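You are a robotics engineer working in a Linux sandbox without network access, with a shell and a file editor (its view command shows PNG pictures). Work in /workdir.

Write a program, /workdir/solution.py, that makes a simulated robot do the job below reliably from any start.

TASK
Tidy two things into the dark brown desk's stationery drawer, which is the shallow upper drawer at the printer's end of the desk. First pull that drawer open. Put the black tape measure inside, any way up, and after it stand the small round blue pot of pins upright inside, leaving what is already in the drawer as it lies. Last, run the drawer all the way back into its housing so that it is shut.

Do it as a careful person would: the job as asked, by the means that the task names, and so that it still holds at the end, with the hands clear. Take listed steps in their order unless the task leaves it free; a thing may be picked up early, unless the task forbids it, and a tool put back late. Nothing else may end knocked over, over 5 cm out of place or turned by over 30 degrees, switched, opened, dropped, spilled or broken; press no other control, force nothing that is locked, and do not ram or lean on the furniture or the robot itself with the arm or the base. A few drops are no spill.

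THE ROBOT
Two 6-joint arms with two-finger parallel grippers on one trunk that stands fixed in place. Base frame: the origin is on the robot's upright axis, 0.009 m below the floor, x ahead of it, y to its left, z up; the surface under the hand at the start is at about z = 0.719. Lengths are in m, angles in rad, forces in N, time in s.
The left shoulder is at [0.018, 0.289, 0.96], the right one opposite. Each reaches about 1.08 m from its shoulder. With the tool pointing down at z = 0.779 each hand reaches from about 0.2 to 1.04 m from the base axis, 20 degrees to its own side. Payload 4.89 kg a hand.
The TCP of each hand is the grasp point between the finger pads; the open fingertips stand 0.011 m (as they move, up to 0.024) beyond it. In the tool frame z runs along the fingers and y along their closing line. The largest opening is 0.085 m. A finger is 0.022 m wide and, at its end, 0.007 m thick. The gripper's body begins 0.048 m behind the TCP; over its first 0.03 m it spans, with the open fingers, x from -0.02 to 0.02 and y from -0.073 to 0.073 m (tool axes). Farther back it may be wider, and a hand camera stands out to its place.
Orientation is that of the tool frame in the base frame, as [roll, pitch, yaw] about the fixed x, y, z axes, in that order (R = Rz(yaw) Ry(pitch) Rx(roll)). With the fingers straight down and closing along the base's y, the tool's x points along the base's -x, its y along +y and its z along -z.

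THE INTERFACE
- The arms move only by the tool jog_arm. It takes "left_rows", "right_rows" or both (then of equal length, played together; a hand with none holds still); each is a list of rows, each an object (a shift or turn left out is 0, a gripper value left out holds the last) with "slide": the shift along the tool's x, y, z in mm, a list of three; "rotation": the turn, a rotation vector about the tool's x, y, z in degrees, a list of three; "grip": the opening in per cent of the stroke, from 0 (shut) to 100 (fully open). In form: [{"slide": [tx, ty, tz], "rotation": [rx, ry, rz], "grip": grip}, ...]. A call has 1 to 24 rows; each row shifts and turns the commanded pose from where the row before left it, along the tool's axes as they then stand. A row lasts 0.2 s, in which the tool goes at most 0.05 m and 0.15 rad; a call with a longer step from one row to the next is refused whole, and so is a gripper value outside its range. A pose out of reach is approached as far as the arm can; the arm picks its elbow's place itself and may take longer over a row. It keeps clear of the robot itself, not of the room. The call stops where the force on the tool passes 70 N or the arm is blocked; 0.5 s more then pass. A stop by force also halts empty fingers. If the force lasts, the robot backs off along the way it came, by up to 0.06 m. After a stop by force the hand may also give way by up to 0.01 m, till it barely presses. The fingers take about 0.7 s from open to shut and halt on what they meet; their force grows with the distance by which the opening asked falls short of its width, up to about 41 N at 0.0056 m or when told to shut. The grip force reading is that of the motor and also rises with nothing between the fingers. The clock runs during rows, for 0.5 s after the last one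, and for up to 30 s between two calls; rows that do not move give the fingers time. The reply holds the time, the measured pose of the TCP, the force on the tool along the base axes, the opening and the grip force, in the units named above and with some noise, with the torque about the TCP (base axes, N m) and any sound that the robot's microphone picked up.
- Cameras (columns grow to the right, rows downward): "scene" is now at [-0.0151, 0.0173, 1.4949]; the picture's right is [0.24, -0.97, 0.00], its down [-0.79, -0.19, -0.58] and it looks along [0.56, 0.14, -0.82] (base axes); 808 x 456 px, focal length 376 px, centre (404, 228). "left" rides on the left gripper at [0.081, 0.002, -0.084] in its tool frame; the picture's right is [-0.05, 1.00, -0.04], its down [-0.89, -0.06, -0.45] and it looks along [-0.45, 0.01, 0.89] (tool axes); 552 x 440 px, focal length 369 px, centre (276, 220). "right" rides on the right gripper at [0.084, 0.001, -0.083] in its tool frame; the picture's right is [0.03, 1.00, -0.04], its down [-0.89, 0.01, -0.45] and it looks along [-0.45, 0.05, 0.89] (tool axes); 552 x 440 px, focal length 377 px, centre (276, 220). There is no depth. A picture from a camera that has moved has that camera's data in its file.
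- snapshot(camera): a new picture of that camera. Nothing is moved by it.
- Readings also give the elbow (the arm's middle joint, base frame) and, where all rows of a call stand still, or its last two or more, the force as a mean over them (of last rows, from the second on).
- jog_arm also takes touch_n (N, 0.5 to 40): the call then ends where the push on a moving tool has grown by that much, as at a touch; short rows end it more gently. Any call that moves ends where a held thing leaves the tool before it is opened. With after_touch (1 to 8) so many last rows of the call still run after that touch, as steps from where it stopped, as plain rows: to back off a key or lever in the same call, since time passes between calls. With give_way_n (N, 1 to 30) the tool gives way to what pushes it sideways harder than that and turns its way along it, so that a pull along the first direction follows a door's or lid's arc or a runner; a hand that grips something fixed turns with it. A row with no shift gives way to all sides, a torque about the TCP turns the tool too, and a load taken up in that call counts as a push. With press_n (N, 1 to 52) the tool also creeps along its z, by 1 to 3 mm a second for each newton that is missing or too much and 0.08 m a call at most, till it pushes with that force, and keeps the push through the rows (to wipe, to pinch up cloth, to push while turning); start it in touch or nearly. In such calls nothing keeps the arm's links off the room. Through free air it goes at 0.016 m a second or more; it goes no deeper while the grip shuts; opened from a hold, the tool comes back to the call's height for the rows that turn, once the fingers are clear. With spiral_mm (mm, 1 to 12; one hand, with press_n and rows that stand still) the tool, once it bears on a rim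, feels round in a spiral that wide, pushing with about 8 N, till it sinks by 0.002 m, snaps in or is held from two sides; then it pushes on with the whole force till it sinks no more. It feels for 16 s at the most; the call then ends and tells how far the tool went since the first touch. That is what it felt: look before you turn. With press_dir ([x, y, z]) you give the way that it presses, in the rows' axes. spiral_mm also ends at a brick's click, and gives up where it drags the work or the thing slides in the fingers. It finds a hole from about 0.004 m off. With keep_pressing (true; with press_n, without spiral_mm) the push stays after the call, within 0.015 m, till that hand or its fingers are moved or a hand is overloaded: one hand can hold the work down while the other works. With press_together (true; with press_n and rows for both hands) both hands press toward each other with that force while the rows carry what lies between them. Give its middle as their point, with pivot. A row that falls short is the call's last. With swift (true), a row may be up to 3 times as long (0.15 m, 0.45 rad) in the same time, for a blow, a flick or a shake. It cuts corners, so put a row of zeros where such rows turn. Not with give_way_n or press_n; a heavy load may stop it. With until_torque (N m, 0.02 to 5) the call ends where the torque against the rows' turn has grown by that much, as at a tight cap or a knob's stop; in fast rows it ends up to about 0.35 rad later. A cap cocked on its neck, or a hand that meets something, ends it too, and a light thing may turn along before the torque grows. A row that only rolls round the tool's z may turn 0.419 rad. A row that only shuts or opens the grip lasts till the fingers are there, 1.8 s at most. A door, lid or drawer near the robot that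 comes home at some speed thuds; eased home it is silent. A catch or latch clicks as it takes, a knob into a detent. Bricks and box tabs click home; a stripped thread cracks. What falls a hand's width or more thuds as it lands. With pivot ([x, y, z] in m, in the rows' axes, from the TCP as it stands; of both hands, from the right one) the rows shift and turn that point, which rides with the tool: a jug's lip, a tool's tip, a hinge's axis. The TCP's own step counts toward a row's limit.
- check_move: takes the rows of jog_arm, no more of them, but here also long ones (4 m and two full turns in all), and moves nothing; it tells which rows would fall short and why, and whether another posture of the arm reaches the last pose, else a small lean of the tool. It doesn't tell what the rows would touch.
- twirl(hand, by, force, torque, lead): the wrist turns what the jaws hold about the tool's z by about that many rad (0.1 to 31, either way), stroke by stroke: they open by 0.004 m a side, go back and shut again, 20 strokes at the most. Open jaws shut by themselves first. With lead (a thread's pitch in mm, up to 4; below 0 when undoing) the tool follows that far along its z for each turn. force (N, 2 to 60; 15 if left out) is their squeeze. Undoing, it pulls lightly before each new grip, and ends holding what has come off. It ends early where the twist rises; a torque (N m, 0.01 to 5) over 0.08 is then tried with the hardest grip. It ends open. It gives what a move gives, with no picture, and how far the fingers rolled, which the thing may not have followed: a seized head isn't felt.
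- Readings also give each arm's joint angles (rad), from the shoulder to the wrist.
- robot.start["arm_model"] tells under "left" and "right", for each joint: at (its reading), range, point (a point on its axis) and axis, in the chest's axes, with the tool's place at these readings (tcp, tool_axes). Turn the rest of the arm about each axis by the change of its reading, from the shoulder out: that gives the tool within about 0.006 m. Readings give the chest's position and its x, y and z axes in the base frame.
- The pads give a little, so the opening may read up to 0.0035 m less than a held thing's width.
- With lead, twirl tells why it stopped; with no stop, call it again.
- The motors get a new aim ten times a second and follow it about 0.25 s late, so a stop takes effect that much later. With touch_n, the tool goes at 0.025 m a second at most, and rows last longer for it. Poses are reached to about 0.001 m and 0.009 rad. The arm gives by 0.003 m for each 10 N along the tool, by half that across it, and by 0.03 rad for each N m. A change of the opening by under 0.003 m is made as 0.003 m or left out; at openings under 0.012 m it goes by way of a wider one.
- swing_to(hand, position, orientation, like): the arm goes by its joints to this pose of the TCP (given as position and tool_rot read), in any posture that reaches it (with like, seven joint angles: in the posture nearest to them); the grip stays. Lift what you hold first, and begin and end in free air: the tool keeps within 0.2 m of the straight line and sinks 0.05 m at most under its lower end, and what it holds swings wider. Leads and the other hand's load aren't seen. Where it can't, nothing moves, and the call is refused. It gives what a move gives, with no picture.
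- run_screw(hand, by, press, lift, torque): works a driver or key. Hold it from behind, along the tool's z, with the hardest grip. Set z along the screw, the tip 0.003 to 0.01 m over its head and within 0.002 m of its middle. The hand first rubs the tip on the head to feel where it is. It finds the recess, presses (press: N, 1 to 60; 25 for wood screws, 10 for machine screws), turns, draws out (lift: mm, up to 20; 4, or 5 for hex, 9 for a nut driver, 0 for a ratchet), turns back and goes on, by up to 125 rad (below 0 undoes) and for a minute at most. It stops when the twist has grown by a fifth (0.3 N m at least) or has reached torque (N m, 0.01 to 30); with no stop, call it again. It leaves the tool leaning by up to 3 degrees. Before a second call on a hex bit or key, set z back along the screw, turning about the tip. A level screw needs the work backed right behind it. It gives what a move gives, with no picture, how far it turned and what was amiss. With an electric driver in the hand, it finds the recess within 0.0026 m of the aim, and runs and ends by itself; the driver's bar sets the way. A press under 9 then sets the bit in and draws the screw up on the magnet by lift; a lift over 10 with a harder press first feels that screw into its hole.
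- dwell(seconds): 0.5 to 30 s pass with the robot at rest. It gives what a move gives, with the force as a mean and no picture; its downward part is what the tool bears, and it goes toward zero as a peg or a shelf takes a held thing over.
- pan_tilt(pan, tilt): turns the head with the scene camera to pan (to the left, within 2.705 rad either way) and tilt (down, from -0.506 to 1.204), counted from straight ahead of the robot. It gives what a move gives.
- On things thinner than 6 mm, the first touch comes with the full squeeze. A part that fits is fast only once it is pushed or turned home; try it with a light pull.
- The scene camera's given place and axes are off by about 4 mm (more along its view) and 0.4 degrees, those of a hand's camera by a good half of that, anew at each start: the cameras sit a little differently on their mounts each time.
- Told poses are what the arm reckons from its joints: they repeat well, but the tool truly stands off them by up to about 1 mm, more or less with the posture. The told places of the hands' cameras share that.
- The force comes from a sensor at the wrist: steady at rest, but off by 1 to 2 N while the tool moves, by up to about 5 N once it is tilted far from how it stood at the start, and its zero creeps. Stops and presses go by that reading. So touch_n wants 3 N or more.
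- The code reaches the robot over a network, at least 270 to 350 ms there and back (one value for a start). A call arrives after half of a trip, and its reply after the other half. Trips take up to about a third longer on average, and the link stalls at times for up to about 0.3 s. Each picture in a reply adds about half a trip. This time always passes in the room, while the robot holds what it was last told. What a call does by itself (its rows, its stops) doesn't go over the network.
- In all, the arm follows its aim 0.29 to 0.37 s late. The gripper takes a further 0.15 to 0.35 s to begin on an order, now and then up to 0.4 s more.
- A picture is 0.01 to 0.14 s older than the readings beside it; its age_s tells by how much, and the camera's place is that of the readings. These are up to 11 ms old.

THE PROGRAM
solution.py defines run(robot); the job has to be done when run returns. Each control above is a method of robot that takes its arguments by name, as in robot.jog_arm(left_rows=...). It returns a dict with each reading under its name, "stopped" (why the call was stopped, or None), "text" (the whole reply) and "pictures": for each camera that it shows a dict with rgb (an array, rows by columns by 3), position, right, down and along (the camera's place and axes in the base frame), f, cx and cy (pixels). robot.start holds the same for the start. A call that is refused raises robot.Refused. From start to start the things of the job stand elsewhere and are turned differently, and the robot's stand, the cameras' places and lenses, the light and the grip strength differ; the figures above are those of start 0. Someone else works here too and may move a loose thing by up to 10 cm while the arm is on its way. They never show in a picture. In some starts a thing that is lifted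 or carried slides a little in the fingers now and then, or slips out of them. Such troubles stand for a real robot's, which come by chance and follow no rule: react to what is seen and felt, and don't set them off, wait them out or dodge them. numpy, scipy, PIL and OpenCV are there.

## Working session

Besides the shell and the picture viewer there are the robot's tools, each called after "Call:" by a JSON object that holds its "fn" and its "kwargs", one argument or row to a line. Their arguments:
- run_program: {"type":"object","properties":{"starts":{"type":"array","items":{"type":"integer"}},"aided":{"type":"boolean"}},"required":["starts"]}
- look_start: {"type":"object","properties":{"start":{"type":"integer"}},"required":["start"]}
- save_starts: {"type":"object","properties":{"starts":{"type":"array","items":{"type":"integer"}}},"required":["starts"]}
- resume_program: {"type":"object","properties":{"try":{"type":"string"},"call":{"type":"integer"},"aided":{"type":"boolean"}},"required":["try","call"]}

Start 0 reads:
time_s: 0.0
left_position: [0.5467, 0.1238, 0.9812]
left_tool_rot: [3.141, 0.0, -3.141]
left_contact_force: [0.0, 0.0, 0.0]
left_ft_torque: [0.0, 0.0, 0.0]
left_gripper_width: 0.0852
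left_grasp_force: 0.1
left_joint angles: [0.309, 0.218, 0.0, 1.749, 1.967, 1.571, 0.309]
left_elbow: [0.1457, 0.3849, 1.3749]
right_position: [0.6518, -0.35, 0.991]
right_tool_rot: [-3.141, 0.0, -3.141]
right_contact_force: [0.0, 0.0, 0.0]
right_ft_torque: [0.0, 0.0, 0.0]
right_gripper_width: 0.0852
right_grasp_force: 0.1
right_joint angles: [-0.11, 0.269, 0.0, 1.658, 1.927, 1.571, -0.11]
right_elbow: [0.1729, -0.425, 1.37]
chest position: [0.0001, 0.0001, 0.96]
chest axes: [[1.0, 0.0001, 0.0], [-0.0001, 1.0, 0.0], [0.0, 0.0, 1.0]]
head pan, tilt: [0.239, 0.955]
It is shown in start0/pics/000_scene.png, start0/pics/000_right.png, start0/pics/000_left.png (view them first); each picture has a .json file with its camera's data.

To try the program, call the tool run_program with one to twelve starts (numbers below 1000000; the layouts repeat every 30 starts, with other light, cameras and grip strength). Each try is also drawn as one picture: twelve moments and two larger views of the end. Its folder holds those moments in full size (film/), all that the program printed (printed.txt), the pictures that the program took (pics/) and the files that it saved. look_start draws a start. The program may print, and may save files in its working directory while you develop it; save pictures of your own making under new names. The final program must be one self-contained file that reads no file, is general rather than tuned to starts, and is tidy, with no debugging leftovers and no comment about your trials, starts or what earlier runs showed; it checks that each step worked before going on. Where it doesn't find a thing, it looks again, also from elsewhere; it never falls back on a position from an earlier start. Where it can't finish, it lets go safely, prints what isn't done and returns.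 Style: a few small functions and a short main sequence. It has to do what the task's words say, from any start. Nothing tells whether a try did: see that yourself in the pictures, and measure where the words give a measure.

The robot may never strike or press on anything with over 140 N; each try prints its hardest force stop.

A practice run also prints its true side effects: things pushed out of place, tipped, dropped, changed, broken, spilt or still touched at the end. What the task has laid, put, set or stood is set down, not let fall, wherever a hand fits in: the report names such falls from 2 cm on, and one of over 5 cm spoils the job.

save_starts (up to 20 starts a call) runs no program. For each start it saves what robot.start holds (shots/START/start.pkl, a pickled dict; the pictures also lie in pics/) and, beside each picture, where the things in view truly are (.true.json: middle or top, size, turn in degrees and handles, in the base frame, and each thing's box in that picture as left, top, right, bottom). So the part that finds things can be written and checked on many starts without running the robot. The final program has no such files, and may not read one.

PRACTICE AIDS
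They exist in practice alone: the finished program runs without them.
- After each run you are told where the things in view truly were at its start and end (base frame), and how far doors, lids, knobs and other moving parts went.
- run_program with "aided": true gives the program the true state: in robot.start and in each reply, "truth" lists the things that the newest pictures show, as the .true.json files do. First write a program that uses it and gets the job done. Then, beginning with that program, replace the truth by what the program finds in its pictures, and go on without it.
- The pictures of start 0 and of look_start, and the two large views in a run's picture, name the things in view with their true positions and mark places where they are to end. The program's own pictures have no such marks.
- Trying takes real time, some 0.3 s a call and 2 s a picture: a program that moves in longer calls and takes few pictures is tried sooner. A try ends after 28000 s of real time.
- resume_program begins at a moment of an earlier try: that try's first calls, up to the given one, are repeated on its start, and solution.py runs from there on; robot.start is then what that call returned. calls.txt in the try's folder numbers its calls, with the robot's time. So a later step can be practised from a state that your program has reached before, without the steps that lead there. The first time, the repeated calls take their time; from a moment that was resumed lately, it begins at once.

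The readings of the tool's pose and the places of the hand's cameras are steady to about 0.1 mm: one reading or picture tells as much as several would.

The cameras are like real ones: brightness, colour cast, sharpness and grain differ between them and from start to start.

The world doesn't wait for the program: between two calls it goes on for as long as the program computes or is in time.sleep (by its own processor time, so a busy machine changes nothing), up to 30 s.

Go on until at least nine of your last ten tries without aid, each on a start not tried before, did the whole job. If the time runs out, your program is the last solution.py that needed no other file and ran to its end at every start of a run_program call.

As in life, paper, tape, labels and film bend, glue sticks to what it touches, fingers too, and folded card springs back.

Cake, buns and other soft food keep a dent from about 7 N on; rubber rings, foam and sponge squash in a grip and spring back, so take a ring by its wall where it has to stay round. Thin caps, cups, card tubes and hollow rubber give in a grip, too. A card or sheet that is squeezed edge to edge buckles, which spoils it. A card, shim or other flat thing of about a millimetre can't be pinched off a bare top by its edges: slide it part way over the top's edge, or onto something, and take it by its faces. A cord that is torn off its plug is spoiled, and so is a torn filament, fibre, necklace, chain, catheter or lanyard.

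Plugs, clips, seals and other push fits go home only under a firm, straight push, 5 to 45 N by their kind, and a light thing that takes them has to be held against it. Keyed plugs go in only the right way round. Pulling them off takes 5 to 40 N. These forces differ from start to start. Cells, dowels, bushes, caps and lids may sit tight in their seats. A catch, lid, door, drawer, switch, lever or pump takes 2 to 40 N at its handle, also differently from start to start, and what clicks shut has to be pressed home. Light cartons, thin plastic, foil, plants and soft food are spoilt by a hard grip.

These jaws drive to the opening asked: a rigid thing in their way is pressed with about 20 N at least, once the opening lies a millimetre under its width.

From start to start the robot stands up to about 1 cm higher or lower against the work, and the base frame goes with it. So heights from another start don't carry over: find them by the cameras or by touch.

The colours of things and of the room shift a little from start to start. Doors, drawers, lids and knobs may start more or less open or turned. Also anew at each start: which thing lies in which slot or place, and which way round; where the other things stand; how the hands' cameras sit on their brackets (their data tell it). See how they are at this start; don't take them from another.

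```bash
cd /workdir; ls -laR . | head -50; cat start0/pics/*.json; python3 -c "import cv2, scipy, numpy; print(cv2.__version__, scipy.__version__, numpy.__version__)"; nproc
```

```text
.:
total 16
drwxr-xr-x  4 agent agent 4096 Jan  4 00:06 .
drwxr-xr-x 22 root  root  4096 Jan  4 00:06 ..
drwxr-xr-x  2 agent agent 4096 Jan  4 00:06 pics
drwxr-xr-x  3 agent agent 4096 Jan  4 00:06 start0

./pics:
total 8
drwxr-xr-x 2 agent agent 4096 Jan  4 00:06 .
drwxr-xr-x 4 agent agent 4096 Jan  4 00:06 ..

./start0:
total 12
drwxr-xr-x 3 agent agent 4096 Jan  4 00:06 .
drwxr-xr-x 4 agent agent 4096 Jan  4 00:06 ..
drwxr-xr-x 2 agent agent 4096 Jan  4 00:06 pics

./start0/pics:
total 1188
drwxr-xr-x 2 agent agent   4096 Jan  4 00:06 .
drwxr-xr-x 3 agent agent   4096 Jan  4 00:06 ..
-rw-r--r-- 1 agent agent    194 Jan  1  1970 000_left.json
-rw-r--r-- 1 agent agent 299649 Jan  1  1970 000_left.png
-rw-r--r-- 1 agent agent    194 Jan  1  1970 000_right.json
-rw-r--r-- 1 agent agent 322686 Jan  1  1970 000_right.png
-rw-r--r-- 1 agent agent    199 Jan  1  1970 000_scene.json
-rw-r--r-- 1 agent agent 566783 Jan  1  1970 000_scene.png
{"position": [0.466, 0.1256, 1.0654], "right": [0.0495, 0.9982, 0.035], "down": [0.8922, -0.06, 0.4476], "along": [0.4489, 0.0091, -0.8935], "f": 368.7, "cx": 276.0, "cy": 220.0, "age_s": 0.039}{"position": [0.5678, -0.35, 1.075], "right": [-0.0327, 0.9988, 0.037], "down": [0.894, 0.0127, 0.4477], "along": [0.4467, 0.0477, -0.8934], "f": 376.9, "cx": 276.0, "cy": 220.0, "age_s": 0.047}{"position": [-0.0151, 0.0173, 1.4949], "right": [0.2372, -0.9715, 0.0], "down": [-0.7933, -0.1937, -0.5772], "along": [0.5607, 0.1369, -0.8166], "f": 375.5, "cx": 404.0, "cy": 228.0, "age_s": 0.031}4.12.0 1.16.1 2.3.5
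2
```

View /workdir/start0/pics/000_scene.png

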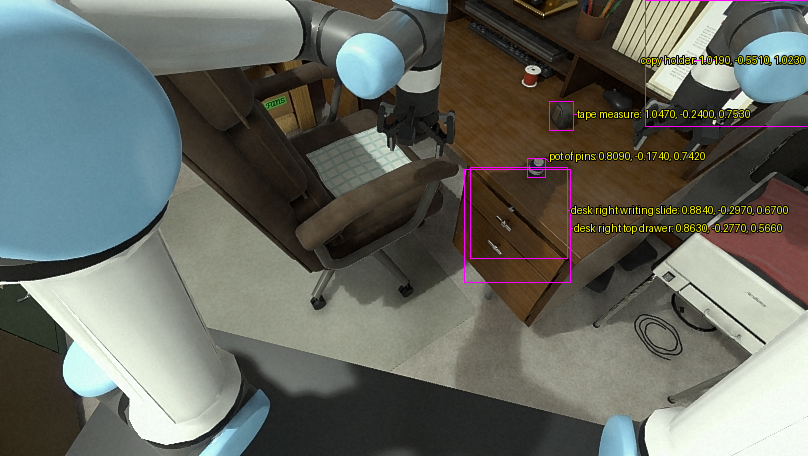

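View /workdir/start0/pics/000_right.png

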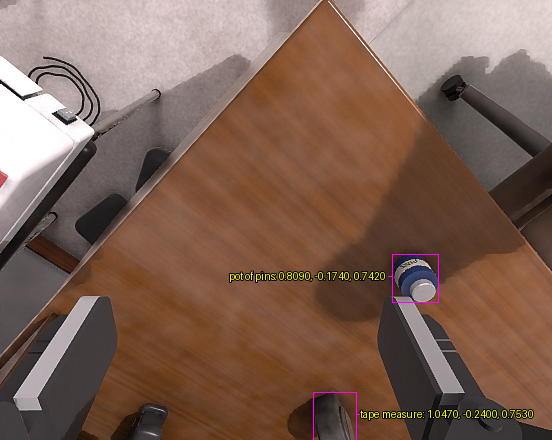

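View /workdir/start0/pics/000_left.png

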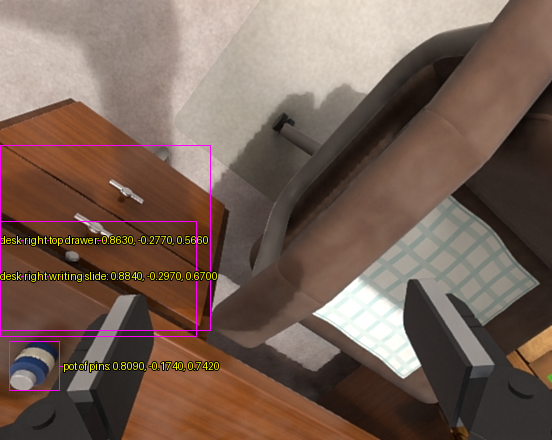

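Call:
{"fn": "save_starts", "kwargs": {
  "starts": [0,1,2,3,4,5,6,7,8,9,10,11,12,13,14,15,16,17,18,19]
}}

```text
shots/0: start.pkl, pics/000_scene.true.json, pics/000_right.true.json, pics/000_left.true.json
shots/1: start.pkl, pics/000_scene.true.json, pics/000_right.true.json, pics/000_left.true.json
shots/2: start.pkl, pics/000_scene.true.json, pics/000_right.true.json, pics/000_left.true.json
shots/3: start.pkl, pics/000_scene.true.json, pics/000_right.true.json, pics/000_left.true.json
shots/4: start.pkl, pics/000_scene.true.json, pics/000_right.true.json, pics/000_left.true.json
shots/5: start.pkl, pics/000_scene.true.json, pics/000_right.true.json, pics/000_left.true.json
shots/6: start.pkl, pics/000_scene.true.json, pics/000_right.true.json, pics/000_left.true.json
shots/7: start.pkl, pics/000_scene.true.json, pics/000_right.true.json, pics/000_left.true.json
shots/8: start.pkl, pics/000_scene.true.json, pics/000_right.true.json, pics/000_left.true.json
shots/9: start.pkl, pics/000_scene.true.json, pics/000_right.true.json, pics/000_left.true.json
shots/10: start.pkl, pics/000_scene.true.json, pics/000_right.true.json, pics/000_left.true.json
shots/11: start.pkl, pics/000_scene.true.json, pics/000_right.true.json, pics/000_left.true.json
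shots/12: start.pkl, pics/000_scene.true.json, pics/000_right.true.json, pics/000_left.true.json
shots/13: start.pkl, pics/000_scene.true.json, pics/000_right.true.json, pics/000_left.true.json
shots/14: start.pkl, pics/000_scene.true.json, pics/000_right.true.json, pics/000_left.true.json
shots/15: start.pkl, pics/000_scene.true.json, pics/000_right.true.json, pics/000_left.true.json
shots/16: start.pkl, pics/000_scene.true.json, pics/000_right.true.json, pics/000_left.true.json
shots/17: start.pkl, pics/000_scene.true.json, pics/000_right.true.json, pics/000_left.true.json
shots/18: start.pkl, pics/000_scene.true.json, pics/000_right.true.json, pics/000_left.true.json
shots/19: start.pkl, pics/000_scene.true.json, pics/000_right.true.json, pics/000_left.true.json
```

Call:
{"fn": "look_start", "kwargs": {
  "start": 1
}}

```text
time_s: 0.0
left_position: [0.6428, 0.0722, 1.0074]
left_tool_rot: [3.142, 0.0, 3.141]
left_contact_force: [0.0, 0.0, 0.0]
left_ft_torque: [0.0, 0.0, 0.0]
left_gripper_width: 0.0851
left_grasp_force: 0.1
left_joint angles: [0.34, 0.449, 0.0, 1.361, 1.812, 1.571, 0.339]
left_elbow: [0.2319, 0.352, 1.3428]
right_position: [0.6733, -0.3795, 0.9924]
right_tool_rot: [3.141, 0.002, -3.142]
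right_contact_force: [0.0, 0.0, 0.0]
right_ft_torque: [0.0, 0.0, 0.0]
right_gripper_width: 0.0851
right_grasp_force: 0.0
right_joint angles: [-0.154, 0.311, 0.0, 1.599, 1.911, 1.571, -0.154]
right_elbow: [0.189, -0.433, 1.365]
chest position: [0.0, 0.0001, 0.9601]
chest axes: [[1.0, 0.0, 0.0], [0.0, 1.0, 0.0], [0.0, 0.0, 1.0]]
head pan, tilt: [-0.344, 0.77]
pictures: runs/002_start1/pics/000_scene.png, runs/002_start1/pics/000_right.png, runs/002_start1/pics/000_left.png
```

Call:
{"fn": "save_starts", "kwargs": {
  "starts": [20,21,22,23,24,25,26,27,28,29]
}}

```text
shots/20: start.pkl, pics/000_scene.true.json, pics/000_right.true.json, pics/000_left.true.json
shots/21: start.pkl, pics/000_scene.true.json, pics/000_right.true.json, pics/000_left.true.json
shots/22: start.pkl, pics/000_scene.true.json, pics/000_right.true.json, pics/000_left.true.json
shots/23: start.pkl, pics/000_scene.true.json, pics/000_right.true.json, pics/000_left.true.json
shots/24: start.pkl, pics/000_scene.true.json, pics/000_right.true.json, pics/000_left.true.json
shots/25: start.pkl, pics/000_scene.true.json, pics/000_right.true.json, pics/000_left.true.json
shots/26: start.pkl, pics/000_scene.true.json, pics/000_right.true.json, pics/000_left.true.json
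shots/27: start.pkl, pics/000_scene.true.json, pics/000_right.true.json, pics/000_left.true.json
shots/28: start.pkl, pics/000_scene.true.json, pics/000_right.true.json, pics/000_left.true.json
shots/29: start.pkl, pics/000_scene.true.json, pics/000_right.true.json, pics/000_left.true.json
```

```bash
cd /workdir; ls -R shots/0; for c in scene right left; do cat shots/0/pics/000_$c.true.json; echo; done; python3 -c "
import pickle,pprint
d=pickle.load(open('shots/0/start.pkl','rb'))
for k,v in d.items():
    if k!='pictures': print(k, ':', v)
for k,v in d['pictures'].items(): print(k,{a:(b if a!='rgb' else b.shape) for a,b in v.items()})
"
```

```text
shots/0:
pics
start.pkl

shots/0/pics:
000_left.json
000_left.png
000_left.true.json
000_right.json
000_right.png
000_right.true.json
000_scene.json
000_scene.png
000_scene.true.json
{"time_s": 0.0, "things": [{"name": "desk right top drawer", "centre": [0.863, -0.277, 0.566], "handles": [[0.694, -0.121, 0.609]], "moves": "slides", "axis": [-0.73, 0.68, 0.0], "now": 0.0, "shut_open": [0.0, 0.38], "box": [464, 169, 570, 282]}, {"name": "tape measure", "centre": [1.047, -0.24, 0.753], "size": [0.072, 0.032, 0.067], "yaw": 27.0, "tilt": 1, "foot_top_z": [0.719, 0.787], "box": [549, 101, 573, 130]}, {"name": "pot of pins", "centre": [0.809, -0.174, 0.742], "size": [0.04, 0.04, 0.045], "yaw": -60.0, "tilt": 0, "foot_top_z": [0.719, 0.764], "box": [527, 158, 545, 177]}, {"name": "desk right writing slide", "centre": [0.884, -0.297, 0.67], "handles": [[0.701, -0.127, 0.67]], "moves": "slides", "axis": [-0.73, 0.68, 0.0], "now": 0.0, "shut_open": [0.0, 0.3], "box": [470, 167, 567, 258]}, {"name": "copy holder", "centre": [1.019, -0.551, 1.023], "size": [0.225, 0.152, 0.278], "yaw": -133.0, "tilt": 0, "foot_top_z": [0.884, 1.163],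 "box": [645, 0, 808, 126]}]}
{"time_s": 0.0, "things": [{"name": "desk right top drawer", "centre": [0.863, -0.277, 0.566], "handles": [[0.694, -0.121, 0.609]], "moves": "slides", "axis": [-0.73, 0.68, 0.0], "now": 0.0, "shut_open": [0.0, 0.38]}, {"name": "tape measure", "centre": [1.047, -0.24, 0.753], "size": [0.072, 0.032, 0.067], "yaw": 27.0, "tilt": 1, "foot_top_z": [0.719, 0.787], "box": [313, 392, 356, 440]}, {"name": "pot of pins", "centre": [0.809, -0.174, 0.742], "size": [0.04, 0.04, 0.045], "yaw": -60.0, "tilt": 0, "foot_top_z": [0.719, 0.764], "box": [392, 254, 438, 302]}, {"name": "desk right writing slide", "centre": [0.884, -0.297, 0.67], "handles": [[0.701, -0.127, 0.67]], "moves": "slides", "axis": [-0.73, 0.68, 0.0], "now": 0.0, "shut_open": [0.0, 0.3]}, {"name": "copy holder", "centre": [1.019, -0.551, 1.023], "size": [0.225, 0.152, 0.278], "yaw": -133.0, "tilt": 0, "foot_top_z": [0.884, 1.163]}]}
{"time_s": 0.0, "things": [{"name": "desk right top drawer", "centre": [0.863, -0.277, 0.566], "handles": [[0.694, -0.121, 0.609]], "moves": "slides", "axis": [-0.73, 0.68, 0.0], "now": 0.0, "shut_open": [0.0, 0.38], "box": [0, 145, 210, 330]}, {"name": "tape measure", "centre": [1.047, -0.24, 0.753], "size": [0.072, 0.032, 0.067], "yaw": 27.0, "tilt": 1, "foot_top_z": [0.719, 0.787]}, {"name": "pot of pins", "centre": [0.809, -0.174, 0.742], "size": [0.04, 0.04, 0.045], "yaw": -60.0, "tilt": 0, "foot_top_z": [0.719, 0.764], "box": [9, 341, 59, 390]}, {"name": "desk right writing slide", "centre": [0.884, -0.297, 0.67], "handles": [[0.701, -0.127, 0.67]], "moves": "slides", "axis": [-0.73, 0.68, 0.0], "now": 0.0, "shut_open": [0.0, 0.3], "box": [0, 221, 196, 336]}, {"name": "copy holder", "centre": [1.019, -0.551, 1.023], "size": [0.225, 0.152, 0.278], "yaw":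 -133.0, "tilt": 0, "foot_top_z": [0.884, 1.163]}]}
stopped : None
text : time_s: 0.0
left_position: [0.5467, 0.1238, 0.9812]
left_tool_rot: [3.141, 0.0, -3.141]
left_contact_force: [0.0, 0.0, 0.0]
left_ft_torque: [0.0, 0.0, 0.0]
left_gripper_width: 0.0852
left_grasp_force: 0.1
left_joint angles: [0.309, 0.218, 0.0, 1.749, 1.967, 1.571, 0.309]
left_elbow: [0.1457, 0.3849, 1.3749]
right_position: [0.6518, -0.35, 0.991]
right_tool_rot: [-3.141, 0.0, -3.141]
right_contact_force: [0.0, 0.0, 0.0]
right_ft_torque: [0.0, 0.0, 0.0]
right_gripper_width: 0.0852
right_grasp_force: 0.1
right_joint angles: [-0.11, 0.269, 0.0, 1.658, 1.927, 1.571, -0.11]
right_elbow: [0.1729, -0.425, 1.37]
chest position: [0.0001, 0.0001, 0.96]
chest axes: [[1.0, 0.0001, 0.0], [-0.0001, 1.0, 0.0], [0.0, 0.0, 1.0]]
head pan, tilt: [0.239, 0.955]
time_s : 0.0
left_position : [0.5467, 0.1238, 0.9812]
left_tool_rot : [3.141, 0.0, -3.141]
left_contact_force : [0.0, 0.0, 0.0]
left_ft_torque : [0.0, 0.0, 0.0]
left_gripper_width : 0.0852
left_grasp_force : 0.1
left_joint angles : [0.309, 0.218, 0.0, 1.749, 1.967, 1.571, 0.309]
left_elbow : [0.1457, 0.3849, 1.3749]
right_position : [0.6518, -0.35, 0.991]
right_tool_rot : [-3.141, 0.0, -3.141]
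right_contact_force : [0.0, 0.0, 0.0]
right_ft_torque : [0.0, 0.0, 0.0]
right_gripper_width : 0.0852
right_grasp_force : 0.1
right_joint angles : [-0.11, 0.269, 0.0, 1.658, 1.927, 1.571, -0.11]
right_elbow : [0.1729, -0.425, 1.37]
chest position : [0.0001, 0.0001, 0.96]
chest axes : [[1.0, 0.0001, 0.0], [-0.0001, 1.0, 0.0], [0.0, 0.0, 1.0]]
head pan, tilt : [0.239, 0.955]
arm_model : {'left': {'at': [0.30945, 0.21904, 0.0, 1.74882, 1.96768, 1.57097, 0.30875], 'range': [[-2.96706, 2.96706], [-1.65806, 1.95477], [0.0, 0.0], [0.03491, 2.86234], [-1.15192, 4.76475], [-2.96706, 2.96706], [-3.05433, 3.05433]], 'point': [[0.06, 0.42, 0.0], [0.018, 0.2886, 0.0], [0.018, 0.2886, 0.0], [0.1458, 0.3852, 0.4148], [0.4902, 0.2751, 0.2632], [0.4515, 0.1542, 0.2632], [0.5467, 0.1237, 0.1632]], 'axis': [[0.0, 0.0, -1.0], [0.3045, 0.9525, 0.0], [0.0, 0.0, 0.0], [0.3045, 0.9525, 0.0], [-0.3045, -0.9525, 0.0], [0.9525, -0.3045, -0.0001], [0.0001, -0.0002, 1.0]], 'slides': [False, False, False, False, False, False, False], 'tcp': [0.5467, 0.1238, 0.0212], 'tool_axes': [[-1.0, 0.0007, 0.0001], [0.0007, 1.0, 0.0002], [-0.0001, 0.0002, -1.0]]}, 'right': {'at': [-0.10943, 0.26948, 0.0, 1.65719, 1.92702, 1.5708, -0.11013], 'range': [[-2.96706, 2.96706], [-1.65806, 1.95477], [0.0, 0.0], [0.03491, 2.86234], [-1.15192, 4.76475], [-2.96706, 2.96706], [-3.05433, 3.05433]], 'point': [[0.06, -0.42, 0.0], [0.0751, -0.2828, 0.0], [0.0751, -0.2828, 0.0], [0.1732, -0.4254, 0.4097], [0.5385, -0.4656, 0.2731], [0.5524, -0.3393, 0.2731], [0.6518, -0.3502, 0.1731]], 'axis': [[0.0, 0.0, 1.0], [0.1093, 0.994, 0.0], [0.0, 0.0, 0.0], [0.1093, 0.994, 0.0], [-0.1093, -0.994, 0.0], [-0.994, 0.1093, -0.0003], [0.0003, 0.0, -1.0]], 'slides': [False, False, False, False, False, False, False], 'tcp': [0.6518, -0.3502, 0.0311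], 'tool_axes': [[-1.0, -0.0006, -0.0003], [-0.0006, 1.0, 0.0], [0.0003, 0.0, -1.0]]}}
scene {'position': array([-0.0151,  0.0173,  1.4949]), 'right': array([ 0.2372, -0.9715,  0.    ]), 'down': array([-0.7933, -0.1937, -0.5772]), 'along': array([ 0.5607,  0.1369, -0.8166]), 'f': 375.5, 'cx': 404.0, 'cy': 228.0, 'age_s': 0.031, 'rgb': (456, 808, 3)}
right {'position': array([ 0.5678, -0.35  ,  1.075 ]), 'right': array([-0.0327,  0.9988,  0.037 ]), 'down': array([0.894 , 0.0127, 0.4477]), 'along': array([ 0.4467,  0.0477, -0.8934]), 'f': 376.9, 'cx': 276.0, 'cy': 220.0, 'age_s': 0.047, 'rgb': (440, 552, 3)}
left {'position': array([0.466 , 0.1256, 1.0654]), 'right': array([0.0495, 0.9982, 0.035 ]), 'down': array([ 0.8922, -0.06  ,  0.4476]), 'along': array([ 0.4489,  0.0091, -0.8935]), 'f': 368.7, 'cx': 276.0, 'cy': 220.0, 'age_s': 0.039, 'rgb': (440, 552, 3)}
```

View /workdir/runs/002_start1/pics/000_scene.png

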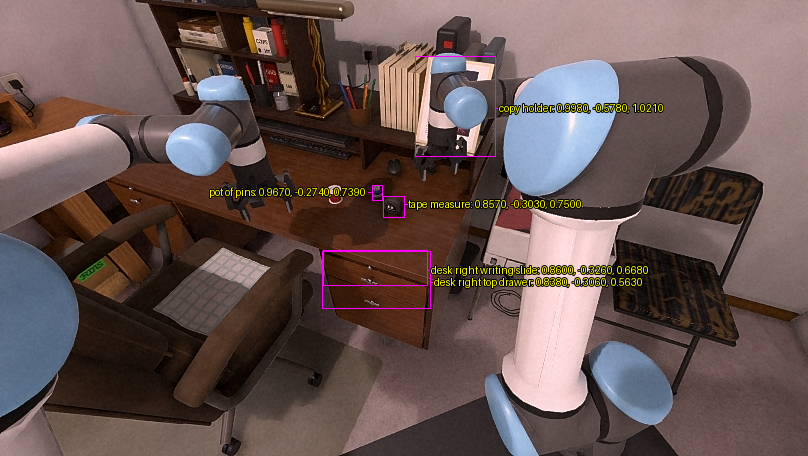

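```bash
cd /workdir; mkdir -p dev; cat > dev/tab.py <<'E'
import pickle,json,numpy as np
def truth(s):
    T={}
    for c in ['scene','right','left']:
        for t in json.load(open(f'shots/{s}/pics/000_{c}.true.json'))['things']:
            T[t['name']]=t
    return T
if __name__=='__main__':
  names=set()
  for s in range(30):
    d=pickle.load(open(f'shots/{s}/start.pkl','rb'));T=truth(s);names|=set(T)
    D=T.get('desk right top drawer')
    h=np.array(D['handles'][0]);a=np.array(D['axis']);a/=np.linalg.norm(a);l=np.cross([0,0,1],-a)
    print(s,'L',d['left_position'],'R',d['right_position'],'head',d['head pan, tilt'],'H',h,round(np.degrees(np.arctan2(-a[1],-a[0])),1),D['now'],T['desk right writing slide']['now'])
    for n in ['tape measure','pot of pins']:
        t=T.get(n)
        if t: 
            c=np.array(t['centre'])-h
            print('     ',n,t['centre'],t['size'],t['yaw'],t['tilt'],t['foot_top_z'],'in,left',round(-c@a,3),round(c@l,3))
  print(names)
E
python3 dev/tab.py
python3 - <<'E'
import cv2,numpy as np
for k in range(5):
    ims=[cv2.imread(f'/workdir/shots/{s}/pics/000_scene.png') for s in range(k*6,k*6+6)]
    cv2.imwrite(f'/workdir/pics/m{k}.png',np.vstack([np.hstack(ims[i:i+2]) for i in (0,2,4)]))
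E
```

```text
0 L [0.5467, 0.1238, 0.9812] R [0.6518, -0.35, 0.991] head [0.239, 0.955] H [ 0.694 -0.121  0.609] -43.0 0.0 0.0
      tape measure [1.047, -0.24, 0.753] [0.072, 0.032, 0.067] 27.0 1 [0.719, 0.787] in,left 0.339 0.154
      pot of pins [0.809, -0.174, 0.742] [0.04, 0.04, 0.045] -60.0 0 [0.719, 0.764] in,left 0.12 0.04
1 L [0.6428, 0.0722, 1.0074] R [0.6733, -0.3795, 0.9924] head [-0.344, 0.77] H [ 0.667 -0.153  0.606] -42.2 0.0 0.0
      tape measure [0.857, -0.303, 0.75] [0.072, 0.032, 0.067] -131.0 1 [0.716, 0.784] in,left 0.242 0.016
      pot of pins [0.967, -0.274, 0.739] [0.04, 0.04, 0.045] -86.0 0 [0.716, 0.761] in,left 0.304 0.112Traceback (most recent call last):
  File "/workdir/dev/tab.py", line 14, in <module>
    print(s,'L',d['left_position'],'R',d['right_position'],'head',d['head pan, tilt'],'H',h,round(np.degrees(np.arctan2(-a[1],-a[0])),1),D['now'],T['desk right writing slide']['now'])
                                                                                                                                                  ~^^^^^^^^^^^^^^^^^^^^^^^^^^^^
KeyError: 'desk right writing slide'
```

View /workdir/pics/m0.png

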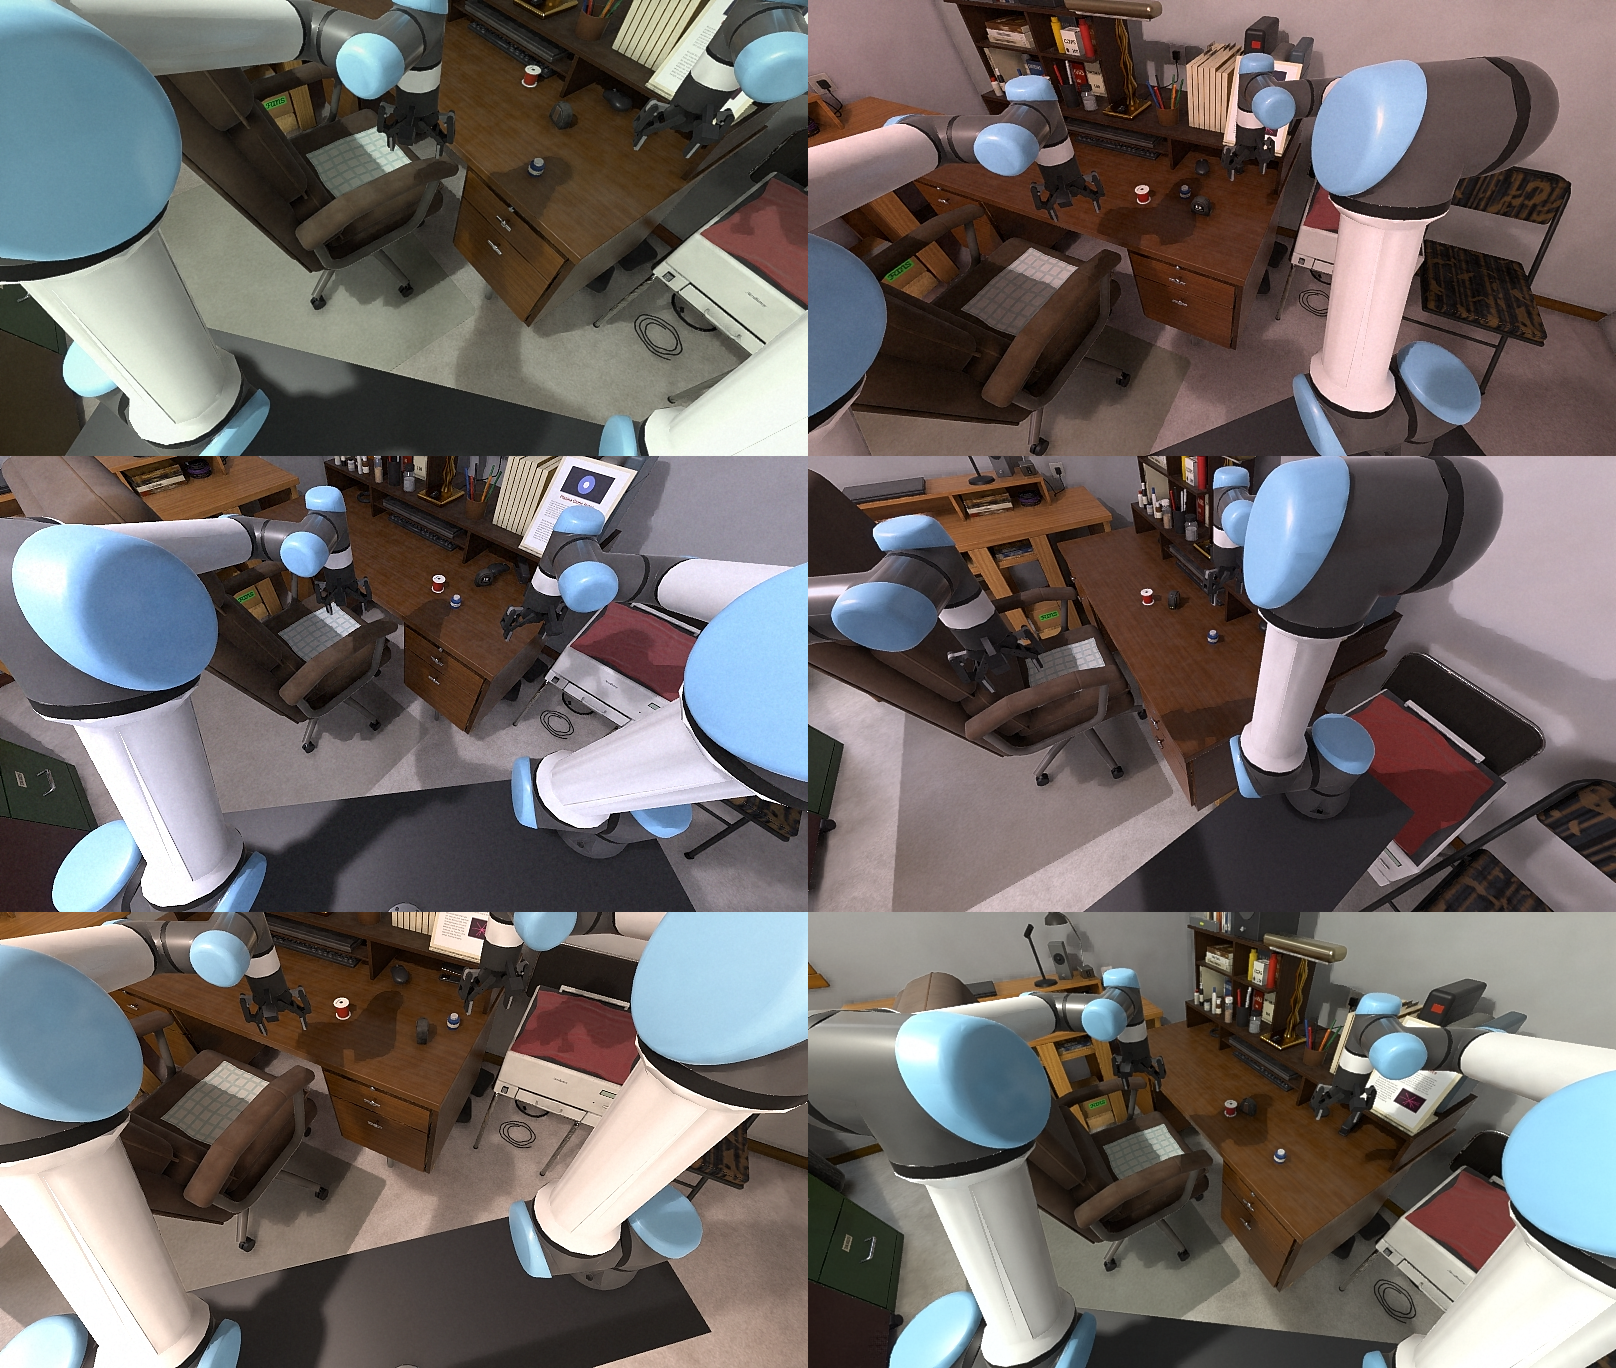

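```bash
cd /workdir; sed -i "s/,T\['desk right writing slide'\]\['now'\])/,T.get('desk right writing slide',{}).get('now'))/" dev/tab.py; sed -i "s/^    h=np.array(D/    if D is None: print(s,'none',list(T)); continue\n    h=np.array(D/" dev/tab.py; python3 dev/tab.py | sed 's/\[0.072, 0.032, 0.067\]//; s/\[0.04, 0.04, 0.045\]//'
```

```text
0 L [0.5467, 0.1238, 0.9812] R [0.6518, -0.35, 0.991] head [0.239, 0.955] H [ 0.694 -0.121  0.609] -43.0 0.0 0.0
      tape measure [1.047, -0.24, 0.753]  27.0 1 [0.719, 0.787] in,left 0.339 0.154
      pot of pins [0.809, -0.174, 0.742]  -60.0 0 [0.719, 0.764] in,left 0.12 0.04
1 L [0.6428, 0.0722, 1.0074] R [0.6733, -0.3795, 0.9924] head [-0.344, 0.77] H [ 0.667 -0.153  0.606] -42.2 0.0 0.0
      tape measure [0.857, -0.303, 0.75]  -131.0 1 [0.716, 0.784] in,left 0.242 0.016
      pot of pins [0.967, -0.274, 0.739]  -86.0 0 [0.716, 0.761] in,left 0.304 0.112
2 L [0.6407, 0.0814, 0.9413] R [0.4772, -0.3746, 0.9559] head [-0.108, 0.967] H [ 0.695 -0.221  0.603] -51.1 0.0 None
      tape measure [1.006, -0.464, 0.747]  -85.0 1 [0.713, 0.781] in,left 0.384 0.089
      pot of pins [0.884, -0.317, 0.736]  -99.0 0 [0.713, 0.758] in,left 0.193 0.087
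3 L [0.5602, 0.0184, 1.0436] R [0.5521, -0.538, 1.021] head [-0.651, 0.857] H [ 0.575 -0.252  0.602] -96.3 0.0 0.0
      tape measure [0.993, -0.616, 0.746]  126.0 1 [0.712, 0.78] in,left 0.316 0.456
      pot of pins [0.699, -0.605, 0.735]  -134.0 0 [0.712, 0.757] in,left 0.337 0.162
4 L [0.6874, 0.122, 0.9451] R [0.5838, -0.3458, 1.0007] head [-0.223, 1.019] H [ 0.68  -0.065  0.605] -39.3 0.0 None
      tape measure [0.826, -0.267, 0.748]  -15.0 1 [0.714, 0.782] in,left 0.241 -0.064
      pot of pins [0.856, -0.384, 0.737]  80.0 0 [0.715, 0.76] in,left 0.338 -0.135
5 L [0.6886, 0.2834, 1.0324] R [0.6186, -0.2613, 1.019] head [0.101, 0.777] H [ 0.589 -0.067  0.609] -51.5 0.0 0.0
      tape measure [0.986, -0.049, 0.753]  57.0 1 [0.719, 0.786] in,left 0.233 0.322
      pot of pins [0.721, -0.167, 0.742]  62.0 0 [0.719, 0.764] in,left 0.16 0.041
6 L [0.5434, 0.1385, 0.9407] R [0.5773, -0.3467, 0.988] head [-0.606, 0.876] H [ 0.708 -0.218  0.608] -50.7 0.0 0.0
      tape measure [0.944, -0.313, 0.751]  -23.0 1 [0.717, 0.785] in,left 0.223 0.122
      pot of pins [0.851, -0.157, 0.74]  23.0 0 [0.718, 0.763] in,left 0.043 0.149
7 L [0.6049, 0.1747, 0.983] R [0.5957, -0.3063, 0.9721] head [0.326, 0.874] H [ 0.644 -0.091  0.608] -41.3 0.0 0.0
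      tape measure [0.731, -0.139, 0.752]  59.0 1 [0.718, 0.786] in,left 0.097 0.021
      pot of pins [0.882, -0.21, 0.741]  54.0 0 [0.718, 0.763] in,left 0.257 0.068
8 L [0.6402, 0.0895, 0.9407] R [0.609, -0.44, 0.9966] head [-0.316, 1.051] H [ 0.622 -0.175  0.597] -47.0 0.0 0.0
      tape measure [0.779, -0.142, 0.741]  -155.0 1 [0.707, 0.775] in,left 0.083 0.137
      pot of pins [0.686, -0.366, 0.73]  -85.0 0 [0.707, 0.752] in,left 0.183 -0.083
9 L [0.5567, 0.0653, 1.04] R [0.5055, -0.365, 1.0325] head [0.056, 0.829] H [ 0.636 -0.237  0.601] -51.1 0.0 None
      tape measure [0.897, -0.398, 0.745]  -70.0 1 [0.711, 0.778] in,left 0.289 0.102
      pot of pins [0.982, -0.362, 0.734]  -2.0 0 [0.711, 0.756] in,left 0.315 0.191
10 L [0.6463, 0.013, 0.943] R [0.6409, -0.4266, 1.0243] head [-0.017, 0.773] H [ 0.657 -0.191  0.601] -49.5 0.0 0.0
      tape measure [0.644, -0.321, 0.744]  -25.0 1 [0.71, 0.778] in,left 0.09 -0.094
      pot of pins [0.764, -0.34, 0.733]  -177.0 0 [0.711, 0.756] in,left 0.183 -0.016
11 L [0.5474, 0.122, 1.0376] R [0.6188, -0.4392, 1.0026] head [-0.372, 0.869] H [ 0.631 -0.131  0.606] -46.6 0.0 0.0
      tape measure [0.822, -0.27, 0.749]  17.0 1 [0.716, 0.783] in,left 0.232 0.043
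      pot of pins [0.677, -0.448, 0.738]  125.0 0 [0.716, 0.761] in,left 0.262 -0.184
12 L [0.5957, 0.0889, 0.9414] R [0.5706, -0.3148, 1.0034] head [-0.553, 1.014] H [ 0.657 -0.093  0.603] -45.0 0.0 0.0
      tape measure [0.916, -0.316, 0.747]  64.0 1 [0.713, 0.781] in,left 0.341 0.025
      pot of pins [0.739, -0.373, 0.736]  -27.0 0 [0.713, 0.758] in,left 0.256 -0.14
13 L [0.5511, 0.1037, 1.0389] R [0.5709, -0.3988, 1.0383] head [-0.377, 0.859] H [ 0.726 -0.14   0.604] -45.8 0.0 None
      tape measure [0.815, -0.39, 0.747]  -163.0 1 [0.713, 0.781] in,left 0.241 -0.11
      pot of pins [0.903, -0.347, 0.736]  94.0 0 [0.714, 0.759] in,left 0.272 -0.017
14 L [0.6167, 0.177, 1.0418] R [0.6645, -0.3786, 1.0419] head [-0.457, 0.925] H [ 0.699 -0.07   0.606] -39.7 0.0 None
      tape measure [0.79, -0.077, 0.75]  20.0 1 [0.716, 0.783] in,left 0.074 0.053
      pot of pins [0.698, -0.186, 0.739]  -77.0 0 [0.716, 0.761] in,left 0.073 -0.09
15 L [0.5437, 0.1372, 1.0408] R [0.7142, -0.3371, 1.015] head [-0.047, 0.798] H [ 0.624 -0.109  0.608] -43.4 0.0 0.0
      tape measure [1.02, -0.037, 0.751]  91.0 1 [0.717, 0.785] in,left 0.238 0.324
      pot of pins [0.718, -0.337, 0.74]  -104.0 0 [0.718, 0.763] in,left 0.225 -0.101
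16 L [0.682, 0.2146, 1.0246] R [0.5307, -0.2681, 0.986] head [0.335, 0.834] H [ 0.681 -0.111  0.593] -47.8 0.0 None
      tape measure [0.959, 0.027, 0.736]  97.0 1 [0.702, 0.77] in,left 0.084 0.299
      pot of pins [0.666, -0.212, 0.725]  132.0 0 [0.703, 0.748] in,left 0.065 -0.079
17 L [0.5257, 0.1941, 1.0449] R [0.569, -0.2886, 1.0271] head [-0.161, 0.756] H [ 0.716 -0.058  0.606] -83.7 0.0 0.0
      tape measure [0.9, -0.38, 0.75]  96.0 1 [0.716, 0.784] in,left 0.34 0.147
      pot of pins [1.037, -0.35, 0.739]  -175.0 0 [0.716, 0.761] in,left 0.326 0.287
18 L [0.539, 0.1547, 0.9638] R [0.5126, -0.3847, 1.0266] head [-0.648, 0.934] H [ 0.63  -0.173  0.598] -47.4 0.0 None
      tape measure [0.943, -0.114, 0.741]  92.0 1 [0.707, 0.775] in,left 0.168 0.27
      pot of pins [0.862, -0.345, 0.73]  -22.0 0 [0.708, 0.753] in,left 0.284 0.054
19 L [0.5296, 0.1815, 1.0127] R [0.5973, -0.2527, 1.0251] head [0.18, 0.792] H [ 0.701 -0.089  0.609] -41.3 0.0 None
      tape measure [1.024, -0.167, 0.752]  -81.0 1 [0.718, 0.786] in,left 0.294 0.155
      pot of pins [0.8, -0.081, 0.741]  78.0 0 [0.719, 0.764] in,left 0.069 0.071
20 L [0.5494, 0.1118, 1.0005] R [0.5368, -0.3754, 0.9279] head [-0.487, 0.995] H [ 0.631 -0.129  0.595] -46.6 0.0 0.0
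      tape measure [0.797, -0.06, 0.739]  65.0 1 [0.705, 0.773] in,left 0.064 0.168
      pot of pins [0.588, -0.274, 0.728]  114.0 0 [0.705, 0.75] in,left 0.076 -0.131
21 L [0.5507, 0.1059, 0.9772] R [0.5413, -0.4016, 0.9472] head [-0.508, 0.862] H [ 0.654 -0.093  0.593] -38.1 0.0 None
      tape measure [0.718, -0.185, 0.736]  147.0 1 [0.702, 0.77] in,left 0.107 -0.033
      pot of pins [0.694, -0.322, 0.725]  -175.0 0 [0.703, 0.748] in,left 0.173 -0.155
22 L [0.5232, 0.2018, 0.9932] R [0.6728, -0.3713, 1.023] head [-0.332, 0.82] H [ 0.695 -0.118  0.598] -47.0 0.0 0.0
      tape measure [0.944, -0.293, 0.742]  157.0 1 [0.708, 0.776] in,left 0.298 0.063
      pot of pins [0.786, -0.108, 0.731]  -68.0 0 [0.708, 0.753] in,left 0.055 0.073
23 L [0.7019, 0.2622, 0.9768] R [0.6501, -0.3802, 0.9608] head [-0.525, 0.78] H [ 0.646 -0.089  0.593] -85.4 0.0 None
      tape measure [1.078, -0.358, 0.736]  -29.0 1 [0.702, 0.77] in,left 0.303 0.409
      pot of pins [0.862, -0.341, 0.725]  125.0 0 [0.703, 0.748] in,left 0.268 0.195
24 L [0.6408, 0.0871, 0.9628] R [0.639, -0.4874, 1.0024] head [-0.187, 0.983] H [ 0.615 -0.115  0.603] -42.6 0.0 0.0
      tape measure [0.791, -0.278, 0.746]  126.0 1 [0.713, 0.78] in,left 0.24 -0.001
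      pot of pins [1.029, -0.26, 0.735]  -166.0 0 [0.713, 0.758] in,left 0.403 0.173
25 L [0.6452, 0.1648, 0.9489] R [0.5329, -0.3129, 0.937] head [-0.147, 0.934] H [ 0.637 -0.086  0.595] -39.7 0.0 0.0
      tape measure [0.992, -0.202, 0.738]  -49.0 1 [0.704, 0.772] in,left 0.347 0.138
      pot of pins [0.747, -0.146, 0.727]  -92.0 0 [0.705, 0.75] in,left 0.123 0.024
26 L [0.6612, 0.1567, 0.9621] R [0.5775, -0.4193, 0.9447] head [-0.035, 0.915] H [ 0.713 -0.185  0.604] -50.3 0.0 0.0
      tape measure [0.973, -0.017, 0.747]  91.0 1 [0.713, 0.781] in,left 0.037 0.307
      pot of pins [0.939, -0.353, 0.736]  -64.0 0 [0.714, 0.759] in,left 0.274 0.066
27 L [0.5296, 0.1853, 0.9481] R [0.5661, -0.2225, 1.0091] head [-0.164, 0.747] H [ 0.662 -0.117  0.596] -39.7 0.0 None
      tape measure [0.936, 0.054, 0.74]  -88.0 1 [0.706, 0.773] in,left 0.101 0.307
      pot of pins [0.96, -0.183, 0.729]  -162.0 0 [0.706, 0.751] in,left 0.271 0.14
28 L [0.4396, 0.178, 0.9378] R [0.713, -0.3539, 0.9771] head [-0.555, 1.107] H [ 0.621 -0.115  0.596] -40.5 0.0 0.0
      tape measure [1.031, -0.042, 0.739]  117.0 1 [0.705, 0.773] in,left 0.264 0.322
      pot of pins [0.698, -0.155, 0.728]  77.0 0 [0.706, 0.751] in,left 0.085 0.02
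29 L [0.6398, 0.0929, 0.9393] R [0.6482, -0.4811, 1.0354] head [-0.394, 1.005] H [ 0.725 -0.191  0.605] -49.5 0.0 None
      tape measure [0.84, -0.254, 0.748]  -83.0 1 [0.715, 0.782] in,left 0.123 0.046
      pot of pins [0.926, -0.332, 0.737]  10.0 0 [0.715, 0.76] in,left 0.238 0.061
{'tape measure', 'file folder', 'stapler arm', 'stapler', 'desk right writing slide', 'wire spool', 'office chair seat', 'computer mouse', 'desk right top drawer', 'copy holder', 'pot of pins'}
```

```bash
cd /workdir; python3 - <<'E'
import sys; sys.path.insert(0,'dev')
from tab import *
for s in range(30):
    T=truth(s)
    D=T.get('desk right top drawer')
    h=np.array(D['handles'][0]);a=np.array(D['axis']);a/=np.linalg.norm(a);l=np.cross([0,0,1],-a)
    for n,t in T.items():
        if n in ('file folder','stapler arm','stapler','wire spool','office chair seat','computer mouse') or (n=='copy holder' and s<6):
            c=np.array(t['centre'])-h
            print(s,n,t['centre'],t.get('size'),t.get('yaw'),t.get('foot_top_z'),t.get('moves'),t.get('now'),'in,left',round(-c@a,3),round(c@l,3))
E
```

```text
0 copy holder [1.019, -0.551, 1.023] [0.225, 0.152, 0.278] -133.0 [0.884, 1.163] None None in,left 0.531 -0.093
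1 copy holder [0.998, -0.578, 1.021] [0.225, 0.152, 0.278] -132.0 [0.881, 1.16] None None in,left 0.531 -0.093
3 copy holder [0.422, -0.77, 1.017] [0.225, 0.152, 0.278] 174.0 [0.877, 1.156] None None in,left 0.532 -0.095
3 stapler arm [0.455, -0.737, 0.754] None None None turns -0.0 in,left 0.495 -0.066
3 stapler [0.455, -0.739, 0.729] [0.15, 0.038, 0.032] 98.0 [0.712, 0.745] None None in,left 0.497 -0.065
3 computer mouse [0.637, -0.842, 0.731] [0.063, 0.112, 0.038] -152.0 [0.712, 0.75] None None in,left 0.58 0.127
4 wire spool [1.002, -0.028, 0.74] [0.052, 0.052, 0.05] -39.0 [0.715, 0.765] None None in,left 0.226 0.233
5 copy holder [0.845, -0.542, 1.023] [0.225, 0.152, 0.278] -141.0 [0.884, 1.163] None None in,left 0.531 -0.095
5 office chair seat [0.709, 0.617, 0.753] None None None turns -0.0 in,left -0.461 0.52
11 stapler arm [0.936, -0.589, 0.757] None None None turns -0.0 in,left 0.542 -0.093
11 stapler [0.937, -0.588, 0.732] [0.15, 0.038, 0.032] -142.0 [0.716, 0.748] None None in,left 0.542 -0.092
23 stapler arm [0.65, -0.635, 0.744] None None None turns -0.0 in,left 0.545 -0.04
23 stapler [0.652, -0.635, 0.719] [0.15, 0.038, 0.032] 155.0 [0.703, 0.735] None None in,left 0.545 -0.038
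23 file folder [0.887, -0.756, 0.985] [0.02, 0.29, 0.234] -175.0 [0.868, 1.102] None None in,left 0.684 0.187
23 computer mouse [0.878, -0.642, 0.722] [0.063, 0.112, 0.038] 164.0 [0.703, 0.74] None None in,left 0.57 0.187
24 stapler arm [0.968, -0.552, 0.754] None None None turns -0.0 in,left 0.556 -0.083
24 stapler [0.969, -0.553, 0.729] [0.15, 0.038, 0.032] 143.0 [0.713, 0.745] None None in,left 0.557 -0.083
25 wire spool [1.002, 0.001, 0.73] [0.052, 0.052, 0.05] -40.0 [0.705, 0.755] None None in,left 0.225 0.3
26 office chair seat [0.818, 0.501, 0.748] None None None turns -0.0 in,left -0.46 0.519
28 stapler arm [0.977, -0.472, 0.747] None None None turns -0.0 in,left 0.503 -0.04
28 stapler [0.979, -0.472, 0.722] [0.15, 0.038, 0.032] -169.0 [0.706, 0.738] None None in,left 0.504 -0.039
```

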